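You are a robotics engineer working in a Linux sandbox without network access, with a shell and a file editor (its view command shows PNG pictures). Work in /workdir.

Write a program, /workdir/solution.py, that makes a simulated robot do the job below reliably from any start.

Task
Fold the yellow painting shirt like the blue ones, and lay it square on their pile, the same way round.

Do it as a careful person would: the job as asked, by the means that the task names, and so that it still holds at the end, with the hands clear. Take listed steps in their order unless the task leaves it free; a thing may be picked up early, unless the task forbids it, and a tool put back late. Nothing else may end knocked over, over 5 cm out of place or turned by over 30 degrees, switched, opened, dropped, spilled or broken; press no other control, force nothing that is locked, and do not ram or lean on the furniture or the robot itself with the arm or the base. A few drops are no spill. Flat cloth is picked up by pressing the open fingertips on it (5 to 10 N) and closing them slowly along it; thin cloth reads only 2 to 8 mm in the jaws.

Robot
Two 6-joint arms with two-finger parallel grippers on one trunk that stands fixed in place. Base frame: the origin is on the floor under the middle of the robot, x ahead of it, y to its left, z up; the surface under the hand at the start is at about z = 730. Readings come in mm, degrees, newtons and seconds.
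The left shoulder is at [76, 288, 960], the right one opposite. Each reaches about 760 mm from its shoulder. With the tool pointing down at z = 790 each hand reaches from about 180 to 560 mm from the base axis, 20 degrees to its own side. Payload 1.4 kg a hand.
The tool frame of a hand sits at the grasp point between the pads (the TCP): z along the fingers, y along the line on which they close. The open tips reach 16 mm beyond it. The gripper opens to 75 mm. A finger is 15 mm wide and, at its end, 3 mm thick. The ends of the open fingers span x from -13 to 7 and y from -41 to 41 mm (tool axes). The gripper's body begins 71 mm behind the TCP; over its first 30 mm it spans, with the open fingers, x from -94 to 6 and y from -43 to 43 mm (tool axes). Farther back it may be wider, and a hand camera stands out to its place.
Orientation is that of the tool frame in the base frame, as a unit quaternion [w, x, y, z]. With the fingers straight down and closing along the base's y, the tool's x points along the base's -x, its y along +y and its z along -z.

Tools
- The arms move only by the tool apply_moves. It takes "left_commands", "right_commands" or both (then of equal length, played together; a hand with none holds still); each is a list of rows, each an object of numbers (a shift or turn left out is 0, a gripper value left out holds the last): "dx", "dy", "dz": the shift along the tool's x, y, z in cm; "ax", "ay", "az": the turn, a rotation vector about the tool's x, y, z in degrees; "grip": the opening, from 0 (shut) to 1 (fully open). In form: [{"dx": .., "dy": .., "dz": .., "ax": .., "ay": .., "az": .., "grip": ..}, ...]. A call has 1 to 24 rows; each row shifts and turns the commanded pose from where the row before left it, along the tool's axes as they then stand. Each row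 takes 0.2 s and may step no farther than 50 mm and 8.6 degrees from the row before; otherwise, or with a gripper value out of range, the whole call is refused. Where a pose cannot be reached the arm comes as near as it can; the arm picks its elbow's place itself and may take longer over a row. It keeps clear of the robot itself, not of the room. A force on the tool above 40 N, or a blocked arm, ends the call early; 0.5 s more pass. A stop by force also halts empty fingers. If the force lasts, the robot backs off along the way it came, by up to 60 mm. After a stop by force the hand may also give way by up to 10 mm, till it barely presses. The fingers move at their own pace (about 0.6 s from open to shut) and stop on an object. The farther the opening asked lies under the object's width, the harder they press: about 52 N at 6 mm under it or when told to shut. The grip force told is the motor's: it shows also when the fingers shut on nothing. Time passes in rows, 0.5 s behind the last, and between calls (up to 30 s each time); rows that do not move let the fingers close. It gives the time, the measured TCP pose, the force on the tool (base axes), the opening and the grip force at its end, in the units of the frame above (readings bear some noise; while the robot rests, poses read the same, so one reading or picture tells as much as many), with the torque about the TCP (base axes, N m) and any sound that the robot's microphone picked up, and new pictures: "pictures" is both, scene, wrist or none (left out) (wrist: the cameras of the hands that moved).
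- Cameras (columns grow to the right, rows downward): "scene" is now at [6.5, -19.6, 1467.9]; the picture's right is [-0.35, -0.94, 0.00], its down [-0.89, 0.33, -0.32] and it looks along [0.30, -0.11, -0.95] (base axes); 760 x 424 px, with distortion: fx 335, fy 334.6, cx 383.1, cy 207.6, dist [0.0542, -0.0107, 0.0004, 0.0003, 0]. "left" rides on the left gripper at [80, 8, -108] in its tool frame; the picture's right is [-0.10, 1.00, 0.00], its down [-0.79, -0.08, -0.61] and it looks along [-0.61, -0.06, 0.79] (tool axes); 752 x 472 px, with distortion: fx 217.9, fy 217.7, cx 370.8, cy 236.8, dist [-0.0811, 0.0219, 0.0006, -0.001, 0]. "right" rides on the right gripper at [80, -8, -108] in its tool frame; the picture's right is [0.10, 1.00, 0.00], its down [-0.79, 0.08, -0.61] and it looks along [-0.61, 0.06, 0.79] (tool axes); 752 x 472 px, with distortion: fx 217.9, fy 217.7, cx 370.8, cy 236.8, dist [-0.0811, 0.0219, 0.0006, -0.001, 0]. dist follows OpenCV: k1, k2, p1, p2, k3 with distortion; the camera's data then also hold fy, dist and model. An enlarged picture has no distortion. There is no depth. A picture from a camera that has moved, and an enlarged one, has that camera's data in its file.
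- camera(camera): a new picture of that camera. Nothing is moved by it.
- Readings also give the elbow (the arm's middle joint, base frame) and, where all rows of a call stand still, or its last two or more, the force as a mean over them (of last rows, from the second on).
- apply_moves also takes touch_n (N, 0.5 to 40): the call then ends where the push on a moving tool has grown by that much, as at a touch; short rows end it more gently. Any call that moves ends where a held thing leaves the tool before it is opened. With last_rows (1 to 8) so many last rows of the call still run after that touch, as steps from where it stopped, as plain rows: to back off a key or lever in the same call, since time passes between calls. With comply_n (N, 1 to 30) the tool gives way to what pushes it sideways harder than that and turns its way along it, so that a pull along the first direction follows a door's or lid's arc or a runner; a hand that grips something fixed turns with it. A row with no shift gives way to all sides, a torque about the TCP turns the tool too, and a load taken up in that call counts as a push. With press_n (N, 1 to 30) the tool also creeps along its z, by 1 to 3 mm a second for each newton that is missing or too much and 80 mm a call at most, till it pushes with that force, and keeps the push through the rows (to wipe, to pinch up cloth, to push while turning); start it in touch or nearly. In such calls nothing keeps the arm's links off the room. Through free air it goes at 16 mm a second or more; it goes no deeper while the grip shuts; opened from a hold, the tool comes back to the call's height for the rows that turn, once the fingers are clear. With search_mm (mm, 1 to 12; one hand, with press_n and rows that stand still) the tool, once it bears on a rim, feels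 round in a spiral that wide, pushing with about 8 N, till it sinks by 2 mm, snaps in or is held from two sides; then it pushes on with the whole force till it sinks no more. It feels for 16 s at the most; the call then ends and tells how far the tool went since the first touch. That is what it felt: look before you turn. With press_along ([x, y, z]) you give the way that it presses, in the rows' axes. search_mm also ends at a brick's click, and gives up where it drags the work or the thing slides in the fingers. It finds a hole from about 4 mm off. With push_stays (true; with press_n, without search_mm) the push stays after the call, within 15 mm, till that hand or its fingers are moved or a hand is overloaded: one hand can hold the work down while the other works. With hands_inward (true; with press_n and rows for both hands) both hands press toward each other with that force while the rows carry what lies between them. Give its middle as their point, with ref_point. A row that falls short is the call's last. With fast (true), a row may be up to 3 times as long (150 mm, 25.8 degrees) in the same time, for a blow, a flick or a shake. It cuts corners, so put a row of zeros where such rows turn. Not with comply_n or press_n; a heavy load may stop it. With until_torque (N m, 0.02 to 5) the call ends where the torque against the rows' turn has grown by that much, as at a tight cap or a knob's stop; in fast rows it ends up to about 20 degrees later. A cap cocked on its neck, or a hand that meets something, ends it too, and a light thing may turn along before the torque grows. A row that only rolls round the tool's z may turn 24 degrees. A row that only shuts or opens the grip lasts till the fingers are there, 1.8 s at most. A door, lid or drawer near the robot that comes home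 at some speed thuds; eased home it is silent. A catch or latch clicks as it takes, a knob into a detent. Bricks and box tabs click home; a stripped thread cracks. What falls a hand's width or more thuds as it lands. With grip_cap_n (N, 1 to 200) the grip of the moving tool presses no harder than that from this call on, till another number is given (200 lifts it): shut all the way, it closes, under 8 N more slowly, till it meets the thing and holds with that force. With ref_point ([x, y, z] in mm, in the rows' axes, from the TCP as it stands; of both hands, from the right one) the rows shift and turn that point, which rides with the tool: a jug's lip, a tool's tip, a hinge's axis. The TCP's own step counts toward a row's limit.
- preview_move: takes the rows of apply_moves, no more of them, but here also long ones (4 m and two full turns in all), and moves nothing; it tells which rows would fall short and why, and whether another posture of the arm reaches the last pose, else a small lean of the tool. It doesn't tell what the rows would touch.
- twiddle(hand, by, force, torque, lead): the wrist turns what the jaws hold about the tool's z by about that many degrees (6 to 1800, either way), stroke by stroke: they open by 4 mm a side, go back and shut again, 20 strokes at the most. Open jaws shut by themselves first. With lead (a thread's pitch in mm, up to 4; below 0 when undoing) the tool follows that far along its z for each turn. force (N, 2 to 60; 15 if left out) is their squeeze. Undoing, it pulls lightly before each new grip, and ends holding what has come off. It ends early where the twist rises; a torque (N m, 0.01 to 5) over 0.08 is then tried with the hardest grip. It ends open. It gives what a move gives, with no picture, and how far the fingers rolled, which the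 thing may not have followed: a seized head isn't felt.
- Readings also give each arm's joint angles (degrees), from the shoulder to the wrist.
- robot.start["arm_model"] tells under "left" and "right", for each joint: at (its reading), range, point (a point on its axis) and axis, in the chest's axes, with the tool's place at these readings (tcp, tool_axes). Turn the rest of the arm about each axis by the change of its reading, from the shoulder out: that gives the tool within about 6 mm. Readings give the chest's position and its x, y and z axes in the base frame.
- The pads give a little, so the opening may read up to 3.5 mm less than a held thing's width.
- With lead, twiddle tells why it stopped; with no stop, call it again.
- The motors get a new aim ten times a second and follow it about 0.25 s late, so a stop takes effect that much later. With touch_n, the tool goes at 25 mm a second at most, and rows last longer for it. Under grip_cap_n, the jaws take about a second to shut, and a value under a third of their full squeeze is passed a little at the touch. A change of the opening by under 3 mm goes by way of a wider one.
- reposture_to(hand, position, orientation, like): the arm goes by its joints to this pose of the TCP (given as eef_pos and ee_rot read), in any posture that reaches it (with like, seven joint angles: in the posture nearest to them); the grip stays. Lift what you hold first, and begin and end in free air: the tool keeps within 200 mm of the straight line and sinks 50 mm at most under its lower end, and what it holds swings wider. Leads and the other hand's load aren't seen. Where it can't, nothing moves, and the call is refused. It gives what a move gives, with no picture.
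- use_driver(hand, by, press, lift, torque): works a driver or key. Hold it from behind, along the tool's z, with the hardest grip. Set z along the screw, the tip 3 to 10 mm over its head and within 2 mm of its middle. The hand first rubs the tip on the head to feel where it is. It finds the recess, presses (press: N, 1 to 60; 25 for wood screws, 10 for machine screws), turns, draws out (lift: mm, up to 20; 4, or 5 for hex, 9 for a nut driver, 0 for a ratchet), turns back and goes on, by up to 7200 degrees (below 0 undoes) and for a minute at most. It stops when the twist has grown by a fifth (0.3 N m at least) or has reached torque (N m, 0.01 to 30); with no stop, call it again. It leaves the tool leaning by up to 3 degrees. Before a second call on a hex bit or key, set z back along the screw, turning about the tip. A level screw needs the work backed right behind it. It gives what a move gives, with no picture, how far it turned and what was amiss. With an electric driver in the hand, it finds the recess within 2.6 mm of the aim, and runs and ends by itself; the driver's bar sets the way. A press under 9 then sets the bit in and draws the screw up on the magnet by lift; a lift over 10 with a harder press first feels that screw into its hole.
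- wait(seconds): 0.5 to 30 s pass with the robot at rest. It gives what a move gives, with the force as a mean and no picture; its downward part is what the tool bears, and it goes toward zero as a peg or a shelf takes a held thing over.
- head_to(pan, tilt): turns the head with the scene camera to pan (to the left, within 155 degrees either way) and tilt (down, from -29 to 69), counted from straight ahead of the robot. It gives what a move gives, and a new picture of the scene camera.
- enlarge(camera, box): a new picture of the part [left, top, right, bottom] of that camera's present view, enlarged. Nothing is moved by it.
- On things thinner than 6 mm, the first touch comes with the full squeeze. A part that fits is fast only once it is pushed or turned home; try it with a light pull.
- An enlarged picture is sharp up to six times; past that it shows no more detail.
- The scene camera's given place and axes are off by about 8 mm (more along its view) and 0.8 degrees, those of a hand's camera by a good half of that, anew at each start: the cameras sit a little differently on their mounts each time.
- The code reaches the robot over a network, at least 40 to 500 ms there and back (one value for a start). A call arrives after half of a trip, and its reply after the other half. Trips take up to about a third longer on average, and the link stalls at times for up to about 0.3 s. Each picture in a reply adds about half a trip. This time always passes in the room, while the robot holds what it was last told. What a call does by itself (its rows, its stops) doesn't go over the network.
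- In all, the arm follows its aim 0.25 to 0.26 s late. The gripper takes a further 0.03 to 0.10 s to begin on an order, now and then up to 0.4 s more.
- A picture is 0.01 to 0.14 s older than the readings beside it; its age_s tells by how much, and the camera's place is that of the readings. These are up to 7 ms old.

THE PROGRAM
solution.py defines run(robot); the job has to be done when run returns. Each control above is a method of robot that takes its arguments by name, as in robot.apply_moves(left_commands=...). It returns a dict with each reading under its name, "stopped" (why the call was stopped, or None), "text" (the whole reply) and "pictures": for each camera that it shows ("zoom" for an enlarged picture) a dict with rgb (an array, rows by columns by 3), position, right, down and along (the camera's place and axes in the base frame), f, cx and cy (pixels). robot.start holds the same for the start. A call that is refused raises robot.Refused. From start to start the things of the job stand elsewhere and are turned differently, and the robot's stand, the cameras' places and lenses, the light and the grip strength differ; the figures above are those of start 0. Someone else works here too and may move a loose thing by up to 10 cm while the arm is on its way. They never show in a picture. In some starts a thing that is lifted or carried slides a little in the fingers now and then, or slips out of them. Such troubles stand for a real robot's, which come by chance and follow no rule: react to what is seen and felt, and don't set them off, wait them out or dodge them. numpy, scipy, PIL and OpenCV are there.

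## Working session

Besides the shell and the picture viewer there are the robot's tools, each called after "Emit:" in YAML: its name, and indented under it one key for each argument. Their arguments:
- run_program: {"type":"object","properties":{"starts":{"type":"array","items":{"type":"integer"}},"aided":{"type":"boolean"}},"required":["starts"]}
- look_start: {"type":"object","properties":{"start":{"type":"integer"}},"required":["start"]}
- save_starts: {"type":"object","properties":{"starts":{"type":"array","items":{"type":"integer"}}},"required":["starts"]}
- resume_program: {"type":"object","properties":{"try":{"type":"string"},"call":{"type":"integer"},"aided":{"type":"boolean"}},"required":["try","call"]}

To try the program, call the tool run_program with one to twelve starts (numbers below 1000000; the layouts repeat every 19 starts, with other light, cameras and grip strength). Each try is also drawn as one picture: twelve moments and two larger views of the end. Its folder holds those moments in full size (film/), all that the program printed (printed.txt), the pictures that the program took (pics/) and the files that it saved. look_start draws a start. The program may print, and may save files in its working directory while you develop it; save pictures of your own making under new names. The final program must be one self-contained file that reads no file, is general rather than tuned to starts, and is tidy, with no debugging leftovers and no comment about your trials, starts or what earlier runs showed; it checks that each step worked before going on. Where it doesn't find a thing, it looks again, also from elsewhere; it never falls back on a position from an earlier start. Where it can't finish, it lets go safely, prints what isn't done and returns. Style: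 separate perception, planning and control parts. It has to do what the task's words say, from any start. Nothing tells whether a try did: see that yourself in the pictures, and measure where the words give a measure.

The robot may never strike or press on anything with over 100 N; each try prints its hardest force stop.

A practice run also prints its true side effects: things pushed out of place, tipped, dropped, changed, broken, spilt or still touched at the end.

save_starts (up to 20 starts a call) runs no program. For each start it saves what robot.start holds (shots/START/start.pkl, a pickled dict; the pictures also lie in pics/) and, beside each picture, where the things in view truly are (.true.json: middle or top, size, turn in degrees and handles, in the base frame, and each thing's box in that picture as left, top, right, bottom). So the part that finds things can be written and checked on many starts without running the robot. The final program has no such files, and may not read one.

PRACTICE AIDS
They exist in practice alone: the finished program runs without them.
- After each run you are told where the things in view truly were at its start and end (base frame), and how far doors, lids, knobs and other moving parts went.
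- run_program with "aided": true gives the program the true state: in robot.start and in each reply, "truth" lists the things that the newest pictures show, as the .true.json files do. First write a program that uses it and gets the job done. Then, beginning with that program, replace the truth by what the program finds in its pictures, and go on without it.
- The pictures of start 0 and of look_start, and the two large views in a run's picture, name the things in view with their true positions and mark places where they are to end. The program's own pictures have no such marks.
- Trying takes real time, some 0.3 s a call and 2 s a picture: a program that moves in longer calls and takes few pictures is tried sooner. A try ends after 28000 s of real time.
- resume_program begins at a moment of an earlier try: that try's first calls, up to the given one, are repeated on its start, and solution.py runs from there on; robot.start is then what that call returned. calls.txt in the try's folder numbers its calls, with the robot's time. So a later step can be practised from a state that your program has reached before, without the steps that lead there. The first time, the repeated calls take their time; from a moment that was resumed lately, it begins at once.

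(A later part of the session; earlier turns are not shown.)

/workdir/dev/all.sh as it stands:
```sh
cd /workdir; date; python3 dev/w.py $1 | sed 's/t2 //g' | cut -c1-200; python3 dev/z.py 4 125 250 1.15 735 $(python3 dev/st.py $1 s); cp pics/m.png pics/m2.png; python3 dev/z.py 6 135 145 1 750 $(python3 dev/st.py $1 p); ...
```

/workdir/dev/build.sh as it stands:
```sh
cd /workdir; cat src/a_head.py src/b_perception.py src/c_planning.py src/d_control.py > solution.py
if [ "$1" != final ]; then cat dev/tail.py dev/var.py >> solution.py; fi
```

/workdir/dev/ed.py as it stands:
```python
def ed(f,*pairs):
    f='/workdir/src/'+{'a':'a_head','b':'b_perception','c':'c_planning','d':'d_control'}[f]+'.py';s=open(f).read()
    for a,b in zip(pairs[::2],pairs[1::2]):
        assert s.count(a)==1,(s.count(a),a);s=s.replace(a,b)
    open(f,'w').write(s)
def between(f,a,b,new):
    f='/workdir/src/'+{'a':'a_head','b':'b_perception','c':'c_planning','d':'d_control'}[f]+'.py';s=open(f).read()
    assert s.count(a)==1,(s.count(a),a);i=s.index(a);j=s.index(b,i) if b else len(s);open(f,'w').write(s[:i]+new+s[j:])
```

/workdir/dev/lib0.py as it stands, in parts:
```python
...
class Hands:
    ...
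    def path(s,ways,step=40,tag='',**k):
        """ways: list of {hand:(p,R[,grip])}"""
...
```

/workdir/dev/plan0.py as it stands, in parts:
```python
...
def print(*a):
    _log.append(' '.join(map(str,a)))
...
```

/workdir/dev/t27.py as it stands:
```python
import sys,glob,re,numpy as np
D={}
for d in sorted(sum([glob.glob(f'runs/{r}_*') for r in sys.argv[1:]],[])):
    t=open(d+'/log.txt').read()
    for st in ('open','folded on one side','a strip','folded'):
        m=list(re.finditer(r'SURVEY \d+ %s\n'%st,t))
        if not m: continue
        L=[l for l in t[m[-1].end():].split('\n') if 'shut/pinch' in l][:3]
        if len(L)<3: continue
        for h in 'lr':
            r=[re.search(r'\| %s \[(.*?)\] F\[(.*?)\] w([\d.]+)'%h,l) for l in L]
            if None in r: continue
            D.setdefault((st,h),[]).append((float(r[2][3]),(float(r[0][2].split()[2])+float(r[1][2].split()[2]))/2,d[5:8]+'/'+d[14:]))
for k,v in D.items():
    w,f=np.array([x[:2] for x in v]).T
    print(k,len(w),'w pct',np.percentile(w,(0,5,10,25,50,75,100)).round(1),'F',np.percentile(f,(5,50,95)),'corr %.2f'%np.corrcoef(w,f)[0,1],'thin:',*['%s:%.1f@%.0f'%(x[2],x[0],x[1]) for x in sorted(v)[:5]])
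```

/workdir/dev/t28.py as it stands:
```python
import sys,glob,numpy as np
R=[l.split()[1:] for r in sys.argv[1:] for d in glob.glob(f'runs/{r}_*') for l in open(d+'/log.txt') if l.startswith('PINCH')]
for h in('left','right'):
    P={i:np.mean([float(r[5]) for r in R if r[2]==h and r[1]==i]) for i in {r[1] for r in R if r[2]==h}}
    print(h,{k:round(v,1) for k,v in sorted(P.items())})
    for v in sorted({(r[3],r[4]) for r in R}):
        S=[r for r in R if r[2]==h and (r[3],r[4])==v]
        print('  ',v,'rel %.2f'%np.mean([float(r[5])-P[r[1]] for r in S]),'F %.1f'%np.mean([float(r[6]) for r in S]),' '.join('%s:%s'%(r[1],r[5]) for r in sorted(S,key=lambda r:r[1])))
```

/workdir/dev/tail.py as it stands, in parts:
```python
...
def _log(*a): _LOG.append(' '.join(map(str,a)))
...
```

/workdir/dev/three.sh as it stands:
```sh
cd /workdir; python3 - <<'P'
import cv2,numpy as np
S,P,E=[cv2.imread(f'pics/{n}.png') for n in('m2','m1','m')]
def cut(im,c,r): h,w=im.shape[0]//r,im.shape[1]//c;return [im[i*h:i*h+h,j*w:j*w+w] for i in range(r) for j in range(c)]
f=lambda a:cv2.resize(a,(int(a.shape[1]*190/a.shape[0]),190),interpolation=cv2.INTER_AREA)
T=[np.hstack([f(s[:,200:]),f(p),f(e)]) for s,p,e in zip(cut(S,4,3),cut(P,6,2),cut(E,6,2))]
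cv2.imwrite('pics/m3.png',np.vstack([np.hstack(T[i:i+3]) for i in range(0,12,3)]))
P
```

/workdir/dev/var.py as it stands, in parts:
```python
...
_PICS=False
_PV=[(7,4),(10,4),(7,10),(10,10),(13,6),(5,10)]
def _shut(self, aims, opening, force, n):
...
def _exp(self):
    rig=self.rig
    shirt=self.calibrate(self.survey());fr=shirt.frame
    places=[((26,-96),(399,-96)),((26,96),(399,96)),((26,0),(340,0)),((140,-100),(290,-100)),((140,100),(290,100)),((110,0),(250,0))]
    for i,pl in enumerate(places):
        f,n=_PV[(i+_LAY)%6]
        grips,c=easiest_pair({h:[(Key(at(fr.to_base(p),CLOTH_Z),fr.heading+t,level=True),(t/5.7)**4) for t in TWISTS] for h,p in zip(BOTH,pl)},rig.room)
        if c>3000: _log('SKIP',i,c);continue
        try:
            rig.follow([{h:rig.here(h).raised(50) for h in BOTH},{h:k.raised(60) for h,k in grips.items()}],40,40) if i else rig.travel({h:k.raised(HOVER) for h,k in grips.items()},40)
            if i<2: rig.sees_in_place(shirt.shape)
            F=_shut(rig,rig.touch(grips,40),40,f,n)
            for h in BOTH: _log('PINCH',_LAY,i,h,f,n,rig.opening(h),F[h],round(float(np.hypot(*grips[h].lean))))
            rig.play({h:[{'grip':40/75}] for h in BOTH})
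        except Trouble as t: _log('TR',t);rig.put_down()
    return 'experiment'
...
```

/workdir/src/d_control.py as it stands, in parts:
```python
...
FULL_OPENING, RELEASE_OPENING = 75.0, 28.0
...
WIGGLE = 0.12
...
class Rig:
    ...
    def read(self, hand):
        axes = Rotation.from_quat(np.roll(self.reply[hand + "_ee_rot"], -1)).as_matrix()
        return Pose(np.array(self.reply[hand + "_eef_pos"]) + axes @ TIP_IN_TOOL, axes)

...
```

```bash
cd /workdir && python3 - <<'EOF'
s=open('dev/var.py').read()
s=s.replace("_PV=[(7,4),(10,4),(7,10),(10,10),(13,6),(5,10)]","_PV=[(10,4,.12),(10,2,.12),(10,4,.01),(10,2,.01),(7,2,.12),(10,8,.01)]")
s=s.replace("f,n=_PV[(i+_LAY)%6]","f,n,w=_PV[(i+_LAY)%6];globals()['WIGGLE']=w")
s=s.replace("_log('PINCH',_LAY,i,h,f,n,","_log('PINCH',_LAY,i,h,f,'%d/%g'%(n,w),")
open('dev/var.py','w').write(s)
EOF
sh dev/build.sh && python3 -c "import solution"; python3 -c "print([(s,s%19,s%19%6) for s in (515,516,517,519,521,523,524,525,494,495,509,508)])"
```

```text
[(515, 2, 2), (516, 3, 3), (517, 4, 4), (519, 6, 0), (521, 8, 2), (523, 10, 4), (524, 11, 5), (525, 12, 0), (494, 0, 0), (495, 1, 1), (509, 15, 3), (508, 14, 2)]
```

Emit:
run_program:
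  starts: [496,497,498,500,502,504,505,506,19,20,509,508]
  aided: true

```text
start 496: the program ran to its end; ended at 101 s after 48 calls; force stops 0; side effects: class shirt is still touched; picture: runs/048_start496/film.png
truly, at the start (base frame, mm): yellow painting shirt middle [470.0, -23.0, 732.0], its own corners (two of the hem, then the upper outer ends) [[263.0, 173.0, 732.0], [218.0, -156.0, 732.0], [549.0, -289.0, 733.0], [618.0, 211.0, 733.0]], the middle of its top edge [671.0, -51.0, 732.0], 100% lying open; folded painting shirt middle [358.0, -483.0, 761.0], turned -89.0 degrees; folded painting shirt middle [356.0, -480.0, 740.0], turned -91.0 degrees
truly, at the end (base frame, mm): yellow painting shirt middle [471.0, -29.0, 734.0], its own corners (two of the hem, then the upper outer ends) [[280.0, 150.0, 732.0], [245.0, -152.0, 738.0], [536.0, -263.0, 731.0], [596.0, 191.0, 732.0]], the middle of its top edge [663.0, -54.0, 732.0], 89% lying open
truly, parts that move: door lever turns from 0 (shut) to 40 (open) degrees: -0 at the start, -0 to -0 on the way, -0 at the end
Not done: experiment

start 497: the program ran to its end; ended at 111 s after 48 calls; force stops 0; side effects: class shirt is still touched; picture: runs/048_start497/film.png
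truly, at the start (base frame, mm): yellow painting shirt middle [490.0, 10.0, 732.0], its own corners (two of the hem, then the upper outer ends) [[261.0, 180.0, 732.0], [256.0, -153.0, 732.0], [601.0, -244.0, 733.0], [608.0, 260.0, 733.0]], the middle of its top edge [693.0, 7.0, 732.0], 100% lying open; folded painting shirt middle [358.0, -483.0, 761.0], turned -89.0 degrees; folded painting shirt middle [356.0, -480.0, 740.0], turned -91.0 degrees
truly, at the end (base frame, mm): yellow painting shirt middle [494.0, 6.0, 734.0], its own corners (two of the hem, then the upper outer ends) [[278.0, 146.0, 732.0], [278.0, -147.0, 732.0], [592.0, -221.0, 732.0], [585.0, 245.0, 732.0]], the middle of its top edge [690.0, 8.0, 732.0], 89% lying open
truly, parts that move: door lever turns from 0 (shut) to 40 (open) degrees: -0 at the start, -0 to -0 on the way, -0 at the end
Not done: experiment

start 498: the program ran to its end; ended at 72 s after 41 calls; force stops 0; side effects: none; picture: runs/048_start498/film.png
truly, at the start (base frame, mm): yellow painting shirt middle [440.0, 7.0, 732.0], its own corners (two of the hem, then the upper outer ends) [[201.0, 162.0, 732.0], [217.0, -170.0, 732.0], [567.0, -239.0, 732.0], [542.0, 265.0, 733.0]], the middle of its top edge [643.0, 17.0, 732.0], 100% lying open; folded painting shirt middle [308.0, -483.0, 761.0], turned -89.0 degrees; folded painting shirt middle [306.0, -480.0, 740.0], turned -91.0 degrees
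truly, at the end (base frame, mm): yellow painting shirt middle [439.0, -7.0, 734.0], its own corners (two of the hem, then the upper outer ends) [[206.0, 125.0, 732.0], [246.0, -185.0, 732.0], [557.0, -216.0, 731.0], [547.0, 233.0, 732.0]], the middle of its top edge [632.0, 2.0, 732.0], 92% lying open
truly, parts that move: door lever turns from 0 (shut) to 40 (open) degrees: -0 at the start, -0 to -0 on the way, -0 at the end
Not done: experiment

start 500: the program ran to its end; ended at 81 s after 43 calls; force stops 0; side effects: class shirt is still touched; picture: runs/048_start500/film.png
truly, at the start (base frame, mm): yellow painting shirt middle [428.0, -54.0, 732.0], its own corners (two of the hem, then the upper outer ends) [[220.0, 141.0, 732.0], [177.0, -189.0, 732.0], [509.0, -319.0, 733.0], [574.0, 182.0, 733.0]], the middle of its top edge [629.0, -80.0, 732.0], 100% lying open; folded painting shirt middle [308.0, -483.0, 761.0], turned -89.0 degrees; folded painting shirt middle [306.0, -480.0, 740.0], turned -91.0 degrees
truly, at the end (base frame, mm): yellow painting shirt middle [435.0, -45.0, 734.0], its own corners (two of the hem, then the upper outer ends) [[254.0, 121.0, 732.0], [191.0, -163.0, 741.0], [530.0, -278.0, 732.0], [547.0, 166.0, 732.0]], the middle of its top edge [625.0, -60.0, 737.0], 87% lying open
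Not done: experiment

start 502: the program ran to its end; ended at 105 s after 48 calls; force stops 0; side effects: class shirt is still touched; picture: runs/048_start502/film.png
truly, at the start (base frame, mm): yellow painting shirt middle [461.0, 57.0, 732.0], its own corners (two of the hem, then the upper outer ends) [[225.0, 217.0, 732.0], [235.0, -116.0, 732.0], [583.0, -192.0, 733.0], [568.0, 313.0, 733.0]], the middle of its top edge [664.0, 63.0, 732.0], 100% lying open; folded painting shirt middle [358.0, -383.0, 761.0], turned -89.0 degrees; folded painting shirt middle [356.0, -380.0, 740.0], turned -91.0 degrees
truly, at the end (base frame, mm): yellow painting shirt middle [465.0, 51.0, 734.0], its own corners (two of the hem, then the upper outer ends) [[246.0, 189.0, 732.0], [258.0, -107.0, 732.0], [562.0, -172.0, 733.0], [547.0, 293.0, 732.0]], the middle of its top edge [660.0, 60.0, 732.0], 89% lying open; folded painting shirt middle [356.0, -380.0, 740.0], turned -91.0 degrees; folded painting shirt middle [358.0, -383.0, 761.0], turned -89.0 degrees
truly, parts that move: door lever turns from 0 (shut) to 40 (open) degrees: -0 at the start, -0 to -0 on the way, -0 at the end
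Not done: experiment

start 504: the program ran to its end; ended at 82 s after 41 calls; force stops 0; side effects: class shirt is still touched; picture: runs/048_start504/film.png
truly, at the start (base frame, mm): yellow painting shirt middle [447.0, 97.0, 732.0], its own corners (two of the hem, then the upper outer ends) [[247.0, 300.0, 732.0], [191.0, -29.0, 732.0], [518.0, -171.0, 733.0], [602.0, 327.0, 733.0]], the middle of its top edge [647.0, 63.0, 732.0], 100% lying open; folded painting shirt middle [358.0, -333.0, 761.0], turned -89.0 degrees; folded painting shirt middle [356.0, -330.0, 740.0], turned -91.0 degrees
truly, at the end (base frame, mm): yellow painting shirt middle [445.0, 85.0, 735.0], its own corners (two of the hem, then the upper outer ends) [[243.0, 259.0, 732.0], [214.0, -32.0, 732.0], [506.0, -148.0, 732.0], [594.0, 294.0, 732.0]], the middle of its top edge [633.0, 64.0, 732.0], 88% lying open; folded painting shirt middle [356.0, -330.0, 740.0], turned -91.0 degrees; folded painting shirt middle [358.0, -333.0, 761.0], turned -89.0 degrees
truly, parts that move: door lever turns from 0 (shut) to 40 (open) degrees: -0 at the start, -0 to -0 on the way, -0 at the end
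Not done: experiment

start 505: the program ran to its end; ended at 93 s after 41 calls; force stops 0; side effects: class shirt is still touched; picture: runs/048_start505/film.png
truly, at the start (base frame, mm): yellow painting shirt middle [443.0, 35.0, 732.0], its own corners (two of the hem, then the upper outer ends) [[226.0, 220.0, 732.0], [199.0, -112.0, 732.0], [537.0, -225.0, 733.0], [578.0, 278.0, 733.0]], the middle of its top edge [645.0, 19.0, 732.0], 100% lying open; folded painting shirt middle [358.0, -383.0, 761.0], turned -89.0 degrees; folded painting shirt middle [356.0, -380.0, 740.0], turned -91.0 degrees
truly, at the end (base frame, mm): yellow painting shirt middle [447.0, 31.0, 734.0], its own corners (two of the hem, then the upper outer ends) [[259.0, 207.0, 732.0], [227.0, -114.0, 734.0], [518.0, -211.0, 733.0], [550.0, 263.0, 732.0]], the middle of its top edge [642.0, 17.0, 732.0], 91% lying open
Not done: experiment

start 506: the program ran to its end; ended at 114 s after 50 calls; force stops 0; side effects: class shirt is still touched; picture: runs/048_start506/film.png
truly, at the start (base frame, mm): yellow painting shirt middle [443.0, -54.0, 732.0], its own corners (two of the hem, then the upper outer ends) [[187.0, 71.0, 732.0], [243.0, -257.0, 732.0], [599.0, -283.0, 733.0], [513.0, 214.0, 733.0]], the middle of its top edge [643.0, -20.0, 732.0], 100% lying open; folded painting shirt middle [358.0, -483.0, 761.0], turned -89.0 degrees; folded painting shirt middle [356.0, -480.0, 740.0], turned -91.0 degrees
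truly, at the end (base frame, mm): yellow painting shirt middle [443.0, -53.0, 734.0], its own corners (two of the hem, then the upper outer ends) [[220.0, 62.0, 732.0], [260.0, -251.0, 732.0], [573.0, -257.0, 731.0], [509.0, 191.0, 731.0]], the middle of its top edge [634.0, -23.0, 742.0], 90% lying open
truly, parts that move: door lever turns from 0 (shut) to 40 (open) degrees: -0 at the start, -0 to -0 on the way, -0 at the end
Not done: experiment

start 19: the program ran to its end; ended at 66 s after 36 calls; force stops 0; side effects: class shirt is still touched; picture: runs/048_start19/film.png
truly, at the start (base frame, mm): yellow painting shirt middle [406.0, -83.0, 732.0], its own corners (two of the hem, then the upper outer ends) [[167.0, 73.0, 732.0], [182.0, -260.0, 732.0], [532.0, -330.0, 733.0], [509.0, 174.0, 733.0]], the middle of its top edge [609.0, -74.0, 732.0], 100% lying open; folded painting shirt middle [308.0, -483.0, 761.0], turned -89.0 degrees; folded painting shirt middle [306.0, -480.0, 740.0], turned -91.0 degrees
truly, at the end (base frame, mm): yellow painting shirt middle [412.0, -84.0, 734.0], its own corners (two of the hem, then the upper outer ends) [[190.0, 43.0, 732.0], [191.0, -247.0, 740.0], [544.0, -301.0, 732.0], [525.0, 144.0, 732.0]], the middle of its top edge [594.0, -63.0, 735.0], 90% lying open; folded painting shirt middle [306.0, -480.0, 740.0], turned -91.0 degrees; folded painting shirt middle [308.0, -483.0, 761.0], turned -89.0 degrees
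truly, parts that move: door lever turns from 0 (shut) to 40 (open) degrees: -0 at the start, -0 to -0 on the way, -0 at the end
Not done: experiment

start 20: the program ran to its end; ended at 57 s after 27 calls; force stops 0; side effects: class shirt is still touched; picture: runs/048_start20/film.png
truly, at the start (base frame, mm): yellow painting shirt middle [416.0, 80.0, 732.0], its own corners (two of the hem, then the upper outer ends) [[196.0, 262.0, 732.0], [174.0, -70.0, 732.0], [514.0, -179.0, 733.0], [547.0, 324.0, 733.0]], the middle of its top edge [619.0, 67.0, 732.0], 100% lying open; folded painting shirt middle [308.0, -383.0, 761.0], turned -89.0 degrees; folded painting shirt middle [306.0, -380.0, 740.0], turned -91.0 degrees
truly, at the end (base frame, mm): yellow painting shirt middle [415.0, 71.0, 733.0], its own corners (two of the hem, then the upper outer ends) [[193.0, 229.0, 732.0], [183.0, -67.0, 732.0], [531.0, -162.0, 732.0], [541.0, 296.0, 731.0]], the middle of its top edge [600.0, 77.0, 740.0], 94% lying open
truly, parts that move: door lever turns from 0 (shut) to 40 (open) degrees: -0 at the start, -0 to -0 on the way, -0 at the end
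Not done: experiment

start 509: the program ran to its end; ended at 65 s after 27 calls; force stops 0; side effects: class shirt is still touched; picture: runs/048_start509/film.png
truly, at the start (base frame, mm): yellow painting shirt middle [409.0, 33.0, 732.0], its own corners (two of the hem, then the upper outer ends) [[184.0, 208.0, 732.0], [171.0, -125.0, 732.0], [514.0, -224.0, 733.0], [534.0, 280.0, 733.0]], the middle of its top edge [612.0, 25.0, 732.0], 100% lying open; folded painting shirt middle [358.0, -433.0, 761.0], turned -89.0 degrees; folded painting shirt middle [356.0, -430.0, 740.0], turned -91.0 degrees
truly, at the end (base frame, mm): yellow painting shirt middle [405.0, 24.0, 734.0], its own corners (two of the hem, then the upper outer ends) [[179.0, 166.0, 740.0], [178.0, -118.0, 741.0], [516.0, -206.0, 732.0], [528.0, 254.0, 732.0]], the middle of its top edge [597.0, 22.0, 741.0], 92% lying open
Not done: experiment

start 508: the program ran to its end; ended at 85 s after 42 calls; force stops 0; side effects: class shirt is still touched; picture: runs/048_start508/film.png
truly, at the start (base frame, mm): yellow painting shirt middle [470.0, 62.0, 732.0], its own corners (two of the hem, then the upper outer ends) [[217.0, 193.0, 732.0], [265.0, -136.0, 732.0], [620.0, -171.0, 733.0], [547.0, 328.0, 733.0]], the middle of its top edge [671.0, 91.0, 732.0], 100% lying open; folded painting shirt middle [358.0, -383.0, 761.0], turned -89.0 degrees; folded painting shirt middle [356.0, -380.0, 740.0], turned -91.0 degrees
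truly, at the end (base frame, mm): yellow painting shirt middle [479.0, 59.0, 733.0], its own corners (two of the hem, then the upper outer ends) [[244.0, 179.0, 732.0], [291.0, -136.0, 733.0], [610.0, -157.0, 731.0], [524.0, 311.0, 732.0]], the middle of its top edge [673.0, 94.0, 732.0], 93% lying open
truly, parts that move: door lever turns from 0 (shut) to 40 (open) degrees: -0 at the start, -0 to -0 on the way, -0 at the end
Not done: experiment
```

```bash
cd /workdir && python3 dev/t28.py 048
```

```text
left {'0': np.float64(3.5), '1': np.float64(3.7), '2': np.float64(2.8), '3': np.float64(3.3), '4': np.float64(3.0), '5': np.float64(3.7)}
   ('10', '2/0.01') rel -0.09 F 6.5 0:4.2 0:3.8 2:0.0 3:3.4 4:3.6 5:4.4
   ('10', '2/0.12') rel 0.08 F 7.1 0:4.0 1:3.8 1:3.4 1:4.0 2:2.6 3:3.7 3:3.9 4:3.1 5:3.4 5:3.6
   ('10', '4/0.01') rel -0.65 F 5.5 0:2.9 0:3.0 0:3.6 2:1.9 2:1.8 2:3.1 3:3.6 4:0.0 5:3.4
   ('10', '4/0.12') rel 0.32 F 7.0 0:2.2 0:4.0 0:3.4 2:4.1 2:3.9 3:3.4 4:3.9 4:3.6 4:3.0
   ('10', '8/0.01') rel -0.29 F 7.4 0:3.0 2:2.8 2:3.0 3:3.3 3:2.8 3:2.6
   ('7', '2/0.12') rel 0.63 F 5.2 0:4.1 0:3.9 2:4.1 2:3.6 2:3.3 4:3.4 4:3.6
right {'0': np.float64(3.3), '1': np.float64(3.4), '2': np.float64(3.2), '3': np.float64(3.0), '4': np.float64(2.6), '5': np.float64(3.2)}
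   ('10', '2/0.01') rel 0.36 F 10.1 0:3.8 0:3.6 2:3.2 3:2.9 4:3.6 5:3.7
   ('10', '2/0.12') rel 0.14 F 9.3 0:3.2 1:3.3 1:3.4 1:3.6 2:3.0 3:3.4 3:3.4 4:3.4 5:3.2 5:3.4
   ('10', '4/0.01') rel -0.40 F 9.2 0:2.8 0:2.8 0:3.0 2:3.0 2:4.0 2:3.6 3:3.0 4:0.0 5:2.5
   ('10', '4/0.12') rel 0.21 F 9.8 0:3.3 0:4.0 0:3.4 2:3.1 2:3.6 3:3.1 4:3.9 4:3.0 4:1.7
   ('10', '8/0.01') rel -0.41 F 10.5 0:3.0 2:2.5 2:2.5 3:2.9 3:2.8 3:2.6
   ('7', '2/0.12') rel 0.08 F 7.1 0:3.4 0:3.1 2:3.3 2:3.2 2:3.6 4:2.3 4:3.1
```

```bash
cd /workdir && cat dev/t21.py; python3 dev/t21.py 032 037 038 039 040 045 | cut -c1-140 | head -80
```

```text
import sys,glob,re,numpy as np
R=[]
for d in sorted(sum([glob.glob(f'runs/{r}_*') for r in sys.argv[1:]],[])):
    try:
        t=open(d+'/log.txt').read();v=t[:t.index('carry/fold_first_side')]
        wl=re.findall(r'shut/pinch \| l .*?w([\d.]+)',v)[2::3];wr=re.findall(r'shut/pinch.*\| r .*?w([\d.]+)',v)[2::3]
        w=re.findall(r'carry/fold_first_side \| l.*?w([\d.]+).*?w([\d.]+)',t)[-1]
        f=re.search(r'fit_cut \[(.*?)\] h(\S+) s(\S+) q(\S+)\n.*one side\', (\d+)',t);m=re.findall(r'miss (\[.*?\])',v)
        R.append((float(f[4]),d[5:8]+'/'+d[-3:],'lay',re.search(r'layout (\d+)',t)[1],'s',f[3],'h',f[2],f[1],f[5],wl,wr,w,m[0]))
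    except Exception as x: print(d,x)
R.sort()
for r in R[:14]: print(*r)
print(len(R));print('retried left:')
for r in R:
    if len(r[10])>1: print(*r)
print('layout 5:')
for r in R:
    if r[3] in('5','16'): print(*r)
0.64 045/138 lay 5 s 0.921 h -100.6 562.7 227.6 102604 ['2.4', '4.5'] ['3.6'] ('3.6', '3.3') [-0.4 -0.1  3. ]
0.65 038/501 lay 7 s 0.948 h -96.3 537.7 251.3 108008 ['4.3'] ['2.6'] ('3.8', '2.4') [-1.2 -1.1  5.6]
0.69 037/002 lay 14 s 0.947 h -93.7 517.5 230.4 112561 ['2.6'] ['3.4'] ('1.8', '3.1') [-0.7  0.6  3.1]
0.69 038/508 lay 14 s 0.946 h -102.9 577.1 242.9 105412 ['2.0', '3.0'] ['3.3'] ('2.6', '3.0') [-1.  -0.3  2.3]
0.79 039/497 lay 3 s 0.975 h -98.1 542.  242.4 115654 ['4.0'] ['3.3'] ('3.6', '3.1') [-1.1 -0.8  4.5]
0.83 032/407 lay 8 s 0.970 h -98.0 537.3 247.4 113767 ['4.2'] ['3.4'] ('3.8', '3.4') [-0.2 -1.3  2.2]
0.83 039/512 lay 18 s 0.971 h -96.6 536.3 248.2 113215 ['4.0'] ['2.9'] ('3.6', '2.9') [0.  0.1 4. ]
0.84 040/506 lay 12 s 0.964 h -97.5 538.7 247.  112911 ['3.4'] ['3.4'] ('3.1', '3.1') [0.8 0.1 3.9]
0.85 032/402 lay 3 s 0.984 h -97.8 532.8 245.4 117331 ['4.0'] ['3.5'] ('3.3', '3.3') [-1.1 -0.4  4.9]
0.85 045/512 lay 18 s 0.972 h -96.6 537.3 246.8 113861 ['4.0'] ['2.9'] ('3.6', '2.9') [ 0.3 -1.8  3.9]
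0.86 040/138 lay 5 s 0.978 h -97.1 542.9 238.7 115028 ['3.3'] ['3.6'] ('3.0', '3.3') [-0.6 -0.2  4.3]
0.86 045/499 lay 5 s 0.978 h -98.7 545.1 238.8 115885 ['3.2'] ['3.2'] ('2.8', '3.2') [0.8 0.9 1.5]
0.87 032/412 lay 13 s 0.979 h -99.5 539.5 249.4 115491 ['4.2'] ['3.5'] ('3.8', '3.4') [-0.9 -0.7  6.3]
0.87 037/208 lay 18 s 0.977 h -98.2 541.7 249.  115515 ['4.1'] ['3.2'] ('3.9', '3.2') [-0.1 -0.8  3.9]
72
retried left:
0.64 045/138 lay 5 s 0.921 h -100.6 562.7 227.6 102604 ['2.4', '4.5'] ['3.6'] ('3.6', '3.3') [-0.4 -0.1  3. ]
0.69 038/508 lay 14 s 0.946 h -102.9 577.1 242.9 105412 ['2.0', '3.0'] ['3.3'] ('2.6', '3.0') [-1.  -0.3  2.3]
layout 5:
0.64 045/138 lay 5 s 0.921 h -100.6 562.7 227.6 102604 ['2.4', '4.5'] ['3.6'] ('3.6', '3.3') [-0.4 -0.1  3. ]
0.86 040/138 lay 5 s 0.978 h -97.1 542.9 238.7 115028 ['3.3'] ['3.6'] ('3.0', '3.3') [-0.6 -0.2  4.3]
0.86 045/499 lay 5 s 0.978 h -98.7 545.1 238.8 115885 ['3.2'] ['3.2'] ('2.8', '3.2') [0.8 0.9 1.5]
0.88 032/404 lay 5 s 0.972 h -97.1 538.6 239.  114899 ['3.4'] ['3.5'] ('2.9', '3.4') [ 0.5 -0.   4. ]
0.89 037/157 lay 5 s 0.975 h -98.3 545.8 237.1 115685 ['3.3'] ['3.3'] ('3.0', '3.3') [-1.1 -0.2  2.5]
0.9 037/214 lay 5 s 0.975 h -97.5 543.1 237.  115258 ['3.4'] ['3.4'] ('3.1', '3.1') [ 0.8 -0.2  4.5]
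0.91 037/404 lay 5 s 0.980 h -98.7 542.2 244.2 116181 ['3.6'] ['3.6'] ('3.2', '3.5') [ 1.  -1.3  4.5]
0.92 038/499 lay 5 s 0.970 h -97.8 542.5 242.8 113974 ['3.0'] ['3.5'] ('2.8', '3.2') [0.5 0.2 2.7]
0.93 039/499 lay 5 s 0.978 h -98.7 541.7 243.  115647 ['3.2'] ['3.5'] ('2.8', '3.0') [0.6 0.5 1.9]
0.93 040/499 lay 5 s 0.981 h -98.8 545.2 243.7 116268 ['3.2'] ['3.5'] ('3.0', '3.2') [ 0.4 -0.3  3.3]
```

```bash
cd /workdir && cp dev/var.py dev/var48.py && echo "_VARIANTS={}" > dev/var.py && python3 - <<'EOF'
import sys;sys.path.insert(0,'dev')
from ed import ed
ed('d','''        rows = [{"grip": float(grip), "dz": WIGGLE * (-1) ** i}
                for i, grip in enumerate(np.linspace(opening / FULL_OPENING, 0, 5)[1:])]
''','''        rows = [{"grip": opening / 2 / FULL_OPENING, "dz": WIGGLE}, {"grip": 0.0, "dz": -WIGGLE}]
''')
EOF
sh dev/build.sh && python3 -c "import solution"; python3 -c "print([(s,s%19) for s in (2014,138,501,1002,508,502,402,214,125,504,131,496)])"
```

```text
[(2014, 0), (138, 5), (501, 7), (1002, 14), (508, 14), (502, 8), (402, 3), (214, 5), (125, 11), (504, 10), (131, 17), (496, 2)]
```

Emit:
run_program:
  starts: [2014,138,501,1002,508,502,402,214,125,504,131,496]
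  aided: true

```text
start 2014: the program ran to its end; ended at 181 s after 102 calls; force stops 0; side effects: none; picture: runs/049_start2014/film.png
truly, at the start (base frame, mm): yellow painting shirt middle [406.0, -83.0, 732.0], its own corners (two of the hem, then the upper outer ends) [[167.0, 73.0, 732.0], [182.0, -260.0, 732.0], [532.0, -330.0, 733.0], [509.0, 174.0, 733.0]], the middle of its top edge [609.0, -74.0, 732.0], 100% lying open; folded painting shirt middle [308.0, -483.0, 761.0], turned -89.0 degrees; folded painting shirt middle [306.0, -480.0, 740.0], turned -91.0 degrees
truly, at the end (base frame, mm): yellow painting shirt middle [291.0, -467.0, 784.0], its own corners (two of the hem, then the upper outer ends) [[356.0, -445.0, 781.0], [360.0, -459.0, 778.0], [341.0, -399.0, 795.0], [348.0, -493.0, 781.0]], the middle of its top edge [415.0, -462.0, 773.0], 28% lying open; folded painting shirt middle [304.0, -487.0, 761.0], turned -90.0 degrees; folded painting shirt middle [306.0, -481.0, 740.0], turned -92.0 degrees
truly, parts that move: door lever turns from 0 (shut) to 40 (open) degrees: -0 at the start, -0 to -0 on the way, -0 at the end
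Not done: the shirt is on the pile, but an edge is off the pile's by 29 mm

start 138: the program ran to its end; ended at 189 s after 89 calls; force stops 0; side effects: none; picture: runs/049_start138/film.png
truly, at the start (base frame, mm): yellow painting shirt middle [488.0, 107.0, 732.0], its own corners (two of the hem, then the upper outer ends) [[242.0, 251.0, 732.0], [274.0, -80.0, 732.0], [626.0, -133.0, 733.0], [578.0, 369.0, 733.0]], the middle of its top edge [690.0, 127.0, 732.0], 100% lying open; folded painting shirt middle [408.0, -383.0, 761.0], turned -89.0 degrees; folded painting shirt middle [406.0, -380.0, 740.0], turned -91.0 degrees; door lever middle [89.0, 601.0, 1021.0], turned to -0.0 degrees (shut 0.0, open 40.0)
truly, at the end (base frame, mm): yellow painting shirt middle [397.0, -377.0, 784.0], its own corners (two of the hem, then the upper outer ends) [[466.0, -350.0, 782.0], [473.0, -385.0, 780.0], [441.0, -317.0, 785.0], [420.0, -371.0, 776.0]], the middle of its top edge [518.0, -365.0, 773.0], 28% lying open; folded painting shirt middle [407.0, -383.0, 761.0], turned -89.0 degrees; folded painting shirt middle [406.0, -380.0, 740.0], turned -92.0 degrees
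truly, parts that move: door lever turns from 0 (shut) to 40 (open) degrees: -0 at the start, -0 to -0 on the way, -0 at the end
Done: the shirt lies folded on the pile.

start 501: the program ran to its end; ended at 165 s after 89 calls; force stops 0; side effects: none; picture: runs/049_start501/film.png
truly, at the start (base frame, mm): yellow painting shirt middle [420.0, 84.0, 732.0], its own corners (two of the hem, then the upper outer ends) [[179.0, 237.0, 732.0], [199.0, -96.0, 732.0], [549.0, -161.0, 733.0], [520.0, 343.0, 733.0]], the middle of its top edge [623.0, 96.0, 732.0], 100% lying open; folded painting shirt middle [358.0, -383.0, 761.0], turned -89.0 degrees; folded painting shirt middle [356.0, -380.0, 740.0], turned -91.0 degrees
truly, at the end (base frame, mm): yellow painting shirt middle [342.0, -384.0, 784.0], its own corners (two of the hem, then the upper outer ends) [[423.0, -358.0, 784.0], [437.0, -392.0, 787.0], [379.0, -324.0, 789.0], [354.0, -376.0, 778.0]], the middle of its top edge [450.0, -377.0, 777.0], 26% lying open; folded painting shirt middle [357.0, -384.0, 761.0], turned -89.0 degrees; folded painting shirt middle [356.0, -380.0, 740.0], turned -91.0 degrees
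truly, parts that move: door lever turns from 0 (shut) to 40 (open) degrees: -0 at the start, -0 to -0 on the way, -0 at the end
Done: the shirt lies folded on the pile.

start 1002: the program ran to its end; ended at 172 s after 90 calls; force stops 0; side effects: none; picture: runs/049_start1002/film.png
truly, at the start (base frame, mm): yellow painting shirt middle [470.0, 62.0, 732.0], its own corners (two of the hem, then the upper outer ends) [[217.0, 193.0, 732.0], [265.0, -136.0, 732.0], [620.0, -171.0, 733.0], [547.0, 328.0, 733.0]], the middle of its top edge [671.0, 91.0, 732.0], 100% lying open; folded painting shirt middle [358.0, -383.0, 761.0], turned -89.0 degrees; folded painting shirt middle [356.0, -380.0, 740.0], turned -91.0 degrees
truly, at the end (base frame, mm): yellow painting shirt middle [343.0, -383.0, 784.0], its own corners (two of the hem, then the upper outer ends) [[403.0, -360.0, 779.0], [398.0, -397.0, 781.0], [405.0, -340.0, 791.0], [362.0, -386.0, 777.0]], the middle of its top edge [474.0, -374.0, 773.0], 31% lying open; folded painting shirt middle [358.0, -383.0, 761.0], turned -89.0 degrees; folded painting shirt middle [356.0, -380.0, 740.0], turned -91.0 degrees
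truly, parts that move: door lever turns from 0 (shut) to 40 (open) degrees: -0 at the start, -0 to -0 on the way, -0 at the end
Done: the shirt lies folded on the pile.

start 508: the program ran to its end; ended at 187 s after 107 calls; force stops 0; side effects: none; picture: runs/049_start508/film.png
truly, at the start (base frame, mm): yellow painting shirt middle [470.0, 62.0, 732.0], its own corners (two of the hem, then the upper outer ends) [[217.0, 193.0, 732.0], [265.0, -136.0, 732.0], [620.0, -171.0, 733.0], [547.0, 328.0, 733.0]], the middle of its top edge [671.0, 91.0, 732.0], 100% lying open; folded painting shirt middle [358.0, -383.0, 761.0], turned -89.0 degrees; folded painting shirt middle [356.0, -380.0, 740.0], turned -91.0 degrees
truly, at the end (base frame, mm): yellow painting shirt middle [345.0, -381.0, 785.0], its own corners (two of the hem, then the upper outer ends) [[428.0, -311.0, 781.0], [417.0, -370.0, 781.0], [403.0, -322.0, 799.0], [356.0, -356.0, 777.0]], the middle of its top edge [460.0, -373.0, 773.0], 26% lying open; folded painting shirt middle [356.0, -386.0, 761.0], turned -90.0 degrees; folded painting shirt middle [356.0, -380.0, 740.0], turned -92.0 degrees
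truly, parts that move: door lever turns from 0 (shut) to 40 (open) degrees: -0 at the start, -0 to -0 on the way, -0 at the end
Done: the shirt lies folded on the pile.

start 502: the program ran to its end; ended at 180 s after 89 calls; force stops 0; side effects: none; picture: runs/049_start502/film.png
truly, at the start (base frame, mm): yellow painting shirt middle [461.0, 57.0, 732.0], its own corners (two of the hem, then the upper outer ends) [[225.0, 217.0, 732.0], [235.0, -116.0, 732.0], [583.0, -192.0, 733.0], [568.0, 313.0, 733.0]], the middle of its top edge [664.0, 63.0, 732.0], 100% lying open; folded painting shirt middle [358.0, -383.0, 761.0], turned -89.0 degrees; folded painting shirt middle [356.0, -380.0, 740.0], turned -91.0 degrees
truly, at the end (base frame, mm): yellow painting shirt middle [343.0, -383.0, 784.0], its own corners (two of the hem, then the upper outer ends) [[419.0, -360.0, 781.0], [424.0, -411.0, 779.0], [393.0, -332.0, 797.0], [348.0, -367.0, 780.0]], the middle of its top edge [465.0, -393.0, 773.0], 28% lying open; folded painting shirt middle [358.0, -383.0, 761.0], turned -89.0 degrees; folded painting shirt middle [356.0, -380.0, 740.0], turned -91.0 degrees
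truly, parts that move: door lever turns from 0 (shut) to 40 (open) degrees: -0 at the start, -0 to -0 on the way, -0 at the end
Done: the shirt lies folded on the pile.

start 402: the program ran to its end; ended at 179 s after 95 calls; force stops 0; side effects: none; picture: runs/049_start402/film.png
truly, at the start (base frame, mm): yellow painting shirt middle [490.0, 10.0, 732.0], its own corners (two of the hem, then the upper outer ends) [[261.0, 180.0, 732.0], [256.0, -153.0, 732.0], [601.0, -244.0, 733.0], [608.0, 260.0, 733.0]], the middle of its top edge [693.0, 7.0, 732.0], 100% lying open; folded painting shirt middle [358.0, -483.0, 761.0], turned -89.0 degrees; folded painting shirt middle [356.0, -480.0, 740.0], turned -91.0 degrees
truly, at the end (base frame, mm): yellow painting shirt middle [349.0, -479.0, 784.0], its own corners (two of the hem, then the upper outer ends) [[427.0, -456.0, 780.0], [427.0, -512.0, 782.0], [401.0, -428.0, 793.0], [354.0, -458.0, 776.0]], the middle of its top edge [465.0, -489.0, 773.0], 28% lying open; folded painting shirt middle [355.0, -487.0, 761.0], turned -91.0 degrees; folded painting shirt middle [355.0, -481.0, 740.0], turned -92.0 degrees
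truly, parts that move: door lever turns from 0 (shut) to 40 (open) degrees: -0 at the start, -0 to -0 on the way, -0 at the end
Done: the shirt lies folded on the pile.

start 214: the program ran to its end; ended at 170 s after 89 calls; force stops 0; side effects: none; picture: runs/049_start214/film.png
truly, at the start (base frame, mm): yellow painting shirt middle [488.0, 108.0, 732.0], its own corners (two of the hem, then the upper outer ends) [[242.0, 251.0, 732.0], [274.0, -80.0, 732.0], [626.0, -133.0, 733.0], [578.0, 370.0, 733.0]], the middle of its top edge [690.0, 127.0, 732.0], 100% lying open; folded painting shirt middle [408.0, -383.0, 761.0], turned -89.0 degrees; folded painting shirt middle [406.0, -380.0, 740.0], turned -91.0 degrees
truly, at the end (base frame, mm): yellow painting shirt middle [396.0, -383.0, 783.0], its own corners (two of the hem, then the upper outer ends) [[462.0, -353.0, 780.0], [479.0, -376.0, 779.0], [440.0, -328.0, 787.0], [458.0, -417.0, 782.0]], the middle of its top edge [515.0, -382.0, 773.0], 28% lying open; folded painting shirt middle [408.0, -383.0, 761.0], turned -89.0 degrees; folded painting shirt middle [406.0, -380.0, 740.0], turned -91.0 degrees
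truly, parts that move: door lever turns from 0 (shut) to 40 (open) degrees: -0 at the start, -0 to -0 on the way, -0 at the end
Done: the shirt lies folded on the pile.

start 125: the program ran to its end; ended at 174 s after 89 calls; force stops 0; side effects: none; picture: runs/049_start125/film.png
truly, at the start (base frame, mm): yellow painting shirt middle [443.0, 35.0, 732.0], its own corners (two of the hem, then the upper outer ends) [[226.0, 220.0, 732.0], [199.0, -112.0, 732.0], [537.0, -225.0, 733.0], [578.0, 278.0, 733.0]], the middle of its top edge [645.0, 19.0, 732.0], 100% lying open; folded painting shirt middle [358.0, -383.0, 761.0], turned -89.0 degrees; folded painting shirt middle [356.0, -380.0, 740.0], turned -91.0 degrees
truly, at the end (base frame, mm): yellow painting shirt middle [351.0, -386.0, 784.0], its own corners (two of the hem, then the upper outer ends) [[428.0, -389.0, 780.0], [433.0, -411.0, 786.0], [401.0, -325.0, 793.0], [399.0, -428.0, 780.0]], the middle of its top edge [462.0, -407.0, 773.0], 25% lying open; folded painting shirt middle [357.0, -383.0, 761.0], turned -89.0 degrees; folded painting shirt middle [356.0, -380.0, 740.0], turned -91.0 degrees
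truly, parts that move: door lever turns from 0 (shut) to 40 (open) degrees: -0 at the start, -0 to -0 on the way, -0 at the end
Not done: the shirt is on the pile, but an edge is off the pile's by 26 mm

start 504: the program ran to its end; ended at 179 s after 100 calls; force stops 0; side effects: none; picture: runs/049_start504/film.png
truly, at the start (base frame, mm): yellow painting shirt middle [447.0, 97.0, 732.0], its own corners (two of the hem, then the upper outer ends) [[247.0, 300.0, 732.0], [191.0, -29.0, 732.0], [518.0, -171.0, 733.0], [602.0, 327.0, 733.0]], the middle of its top edge [647.0, 63.0, 732.0], 100% lying open; folded painting shirt middle [358.0, -333.0, 761.0], turned -89.0 degrees; folded painting shirt middle [356.0, -330.0, 740.0], turned -91.0 degrees
truly, at the end (base frame, mm): yellow painting shirt middle [339.0, -332.0, 783.0], its own corners (two of the hem, then the upper outer ends) [[401.0, -293.0, 781.0], [408.0, -345.0, 784.0], [390.0, -277.0, 787.0], [370.0, -359.0, 780.0]], the middle of its top edge [461.0, -320.0, 773.0], 29% lying open; folded painting shirt middle [358.0, -333.0, 761.0], turned -89.0 degrees; folded painting shirt middle [356.0, -330.0, 740.0], turned -91.0 degrees
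truly, parts that move: door lever turns from 0 (shut) to 40 (open) degrees: -0 at the start, -0 to -0 on the way, -0 at the end
Done: the shirt lies folded on the pile.

start 131: the program ran to its end; ended at 182 s after 89 calls; force stops 0; side effects: none; picture: runs/049_start131/film.png
truly, at the start (base frame, mm): yellow painting shirt middle [460.0, 155.0, 732.0], its own corners (two of the hem, then the upper outer ends) [[240.0, 336.0, 732.0], [219.0, 4.0, 732.0], [559.0, -104.0, 733.0], [591.0, 400.0, 733.0]], the middle of its top edge [663.0, 143.0, 732.0], 100% lying open; folded painting shirt middle [358.0, -333.0, 761.0], turned -89.0 degrees; folded painting shirt middle [356.0, -330.0, 740.0], turned -91.0 degrees
truly, at the end (base frame, mm): yellow painting shirt middle [343.0, -329.0, 784.0], its own corners (two of the hem, then the upper outer ends) [[424.0, -308.0, 781.0], [429.0, -336.0, 786.0], [386.0, -274.0, 788.0], [372.0, -330.0, 781.0]], the middle of its top edge [456.0, -328.0, 776.0], 26% lying open; folded painting shirt middle [357.0, -334.0, 761.0], turned -90.0 degrees; folded painting shirt middle [356.0, -330.0, 740.0], turned -91.0 degrees
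truly, parts that move: door lever turns from 0 (shut) to 40 (open) degrees: -0 at the start, -0 to -0 on the way, -0 at the end
Done: the shirt lies folded on the pile.

start 496: the program ran to its end; ended at 175 s after 90 calls; force stops 0; side effects: none; picture: runs/049_start496/film.png
truly, at the start (base frame, mm): yellow painting shirt middle [470.0, -23.0, 732.0], its own corners (two of the hem, then the upper outer ends) [[263.0, 173.0, 732.0], [218.0, -156.0, 732.0], [549.0, -289.0, 733.0], [618.0, 211.0, 733.0]], the middle of its top edge [671.0, -51.0, 732.0], 100% lying open; folded painting shirt middle [358.0, -483.0, 761.0], turned -89.0 degrees; folded painting shirt middle [356.0, -480.0, 740.0], turned -91.0 degrees
truly, at the end (base frame, mm): yellow painting shirt middle [348.0, -480.0, 783.0], its own corners (two of the hem, then the upper outer ends) [[417.0, -449.0, 782.0], [414.0, -504.0, 778.0], [399.0, -419.0, 791.0], [409.0, -519.0, 783.0]], the middle of its top edge [475.0, -473.0, 771.0], 29% lying open; folded painting shirt middle [357.0, -483.0, 761.0], turned -89.0 degrees; folded painting shirt middle [356.0, -480.0, 740.0], turned -91.0 degrees
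truly, parts that move: door lever turns from 0 (shut) to 40 (open) degrees: -0 at the start, -0 to -0 on the way, -0 at the end
Done: the shirt lies folded on the pile.
```

```bash
cd /workdir && python3 dev/t27.py 049; python3 dev/t21.py 049 | head -13; sh dev/all.sh 049 > /tmp/all.txt; sh dev/three.sh; python3 dev/judge.py 049
```

```text
('open', 'l') 12 w pct [2.6 2.6 2.6 2.9 3.6 4.  4.2] F [4.05 5.   6.45] corr -0.58 thin: 049/508:2.6@6 049/2014:2.6@7 049/496:2.8@5 049/1002:2.9@6 049/214:3.1@5
('open', 'r') 12 w pct [2.9 3.  3.1 3.3 3.4 3.6 4.1] F [5.5   7.    8.225] corr -0.38 thin: 049/131:2.9@8 049/1002:3.1@6 049/502:3.2@6 049/138:3.3@8 049/402:3.3@8
('folded on one side', 'l') 12 w pct [3.1 3.2 3.3 3.4 3.6 3.7 3.9] F [4.55 5.75 8.  ] corr 0.03 thin: 049/1002:3.1@6 049/402:3.3@6 049/501:3.4@5 049/502:3.4@8 049/125:3.5@6
('folded on one side', 'r') 12 w pct [1.8 2.2 2.6 2.8 3.4 3.6 4.2] F [5.    5.5   6.725] corr -0.10 thin: 049/1002:1.8@5 049/2014:2.6@7 049/138:2.7@6 049/501:2.9@6 049/496:3.4@5
('a strip', 'l') 12 w pct [0.  1.2 2.2 2.6 3.  3.2 4.2] F [5.05 6.   7.  ] corr 0.15 thin: 049/508:0.0@6 049/402:2.2@6 049/504:2.4@6 049/2014:2.6@7 049/501:2.9@4
('a strip', 'r') 12 w pct [2.4 2.7 3.  3.2 3.5 4.  4.3] F [6.275 7.    7.725] corr 0.15 thin: 049/504:2.4@6 049/125:3.0@8 049/131:3.2@6 049/502:3.2@7 049/402:3.3@7
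('folded', 'l') 12 w pct [5.4 5.6 5.8 6.  6.6 7.1 7.8] F [4.275 5.5   6.45 ] corr 0.38 thin: 049/214:5.4@4 049/501:5.8@4 049/131:5.9@5 049/138:6.0@6 049/496:6.3@6
('folded', 'r') 12 w pct [4.4 5.3 6.1 6.3 6.5 6.7 7.8] F [5.5  6.25 8.  ] corr 0.20 thin: 049/214:4.4@6 049/501:6.1@6 049/508:6.3@6 049/138:6.3@7 049/131:6.4@7
0.71 049/138 lay 5 s 0.962 h -96.4 531.1 233.5 112604 ['3.3'] ['3.3'] ('3.3', '3.0') [-1.1  0.   4.2]
0.75 049/508 lay 14 s 0.948 h -104.4 586.2 243.1 106591 ['2.6', '4.0'] ['3.3'] ('3.6', '3.0') [ 0.2 -0.8  3.2]
0.76 049/014 lay 0 s 0.968 h -99.7 561.2 251.9 110922 ['2.6', '3.2'] ['3.8'] ('2.9', '3.8') [-0.3  0.5  0.2]
0.8 049/131 lay 17 s 0.968 h -97.1 537.7 234.9 113058 ['4.2'] ['2.9'] ('3.6', '2.7') [-1.6 -0.3  4.9]
0.84 049/214 lay 5 s 0.978 h -96.6 535.3 234.1 115351 ['3.1'] ['3.4'] ('2.7', '3.1') [-0.3 -0.   5.2]
0.86 049/402 lay 3 s 0.968 h -96.2 531.8 239.5 113920 ['4.0'] ['3.3'] ('3.5', '3.3') [-1.3 -1.   4.9]
0.9 049/125 lay 11 s 0.977 h -96.4 538.9 246.7 115610 ['3.8'] ['3.5'] ('3.8', '3.5') [-2.1 -1.3  5.8]
0.9 049/502 lay 8 s 0.972 h -96.3 533.3 240.6 114427 ['4.0'] ['3.2'] ('3.6', '3.0') [ 0.1 -2.   5.7]
0.92 049/501 lay 7 s 0.975 h -95.4 534.3 244.9 115792 ['4.2'] ['3.5'] ('3.7', '3.4') [-0.8 -0.7  6.6]
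0.92 049/504 lay 10 s 0.979 h -98.4 541.8 253.3 115411 ['4.1'] ['4.1'] ('3.7', '3.4') [ 0.7 -0.4  3.9]
0.94 049/002 lay 14 s 0.977 h -98.1 543.2 246.5 115705 ['2.9'] ['3.1'] ('2.6', '3.1') [1.4 0.2 3.6]
0.94 049/496 lay 2 s 0.980 h -96.5 538.6 245.7 116581 ['2.8'] ['4.1'] ('2.8', '4.0') [ 0.7 -1.6  5.4]
12
t125 pile 213x187 shirt 207x171 full [224. 178.] turn -4 worst corner 25 out 3 collar 14
t131 pile 213x188 shirt 209x179 full [229. 187.] turn +3 worst corner 11 out 5 collar 13
t138 pile 214x189 shirt 217x182 full [237. 190.] turn +6 worst corner 18 out 5 collar 14
t214 pile 212x188 shirt 210x189 full [229. 196.] turn +4 worst corner 12 out 5 collar 12
t402 pile 213x188 shirt 214x185 full [231. 194.] turn +1 worst corner 8 out 5 collar 13
t496 pile 215x190 shirt 221x181 full [244. 191.] turn +2 worst corner 15 out 7 collar 15
t501 pile 215x190 shirt 201x184 full [220. 194.] turn +4 worst corner 15 out 6 collar 14
t502 pile 214x189 shirt 214x184 full [232. 192.] turn +1 worst corner 11 out 3 collar 14
t504 pile 212x187 shirt 214x188 full [233. 197.] turn +4 worst corner 9 out 6 collar 11
t508 pile 213x187 shirt 209x171 full [229. 176.] turn +2 worst corner 16 out 3 collar 16
1002 pile 213x188 shirt 226x187 full [242. 192.] turn +2 worst corner 15 out 3 collar 11
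2014 pile 213x187 shirt 221x172 full [241. 182.] turn +7 worst corner 28 out 8 collar 10
```

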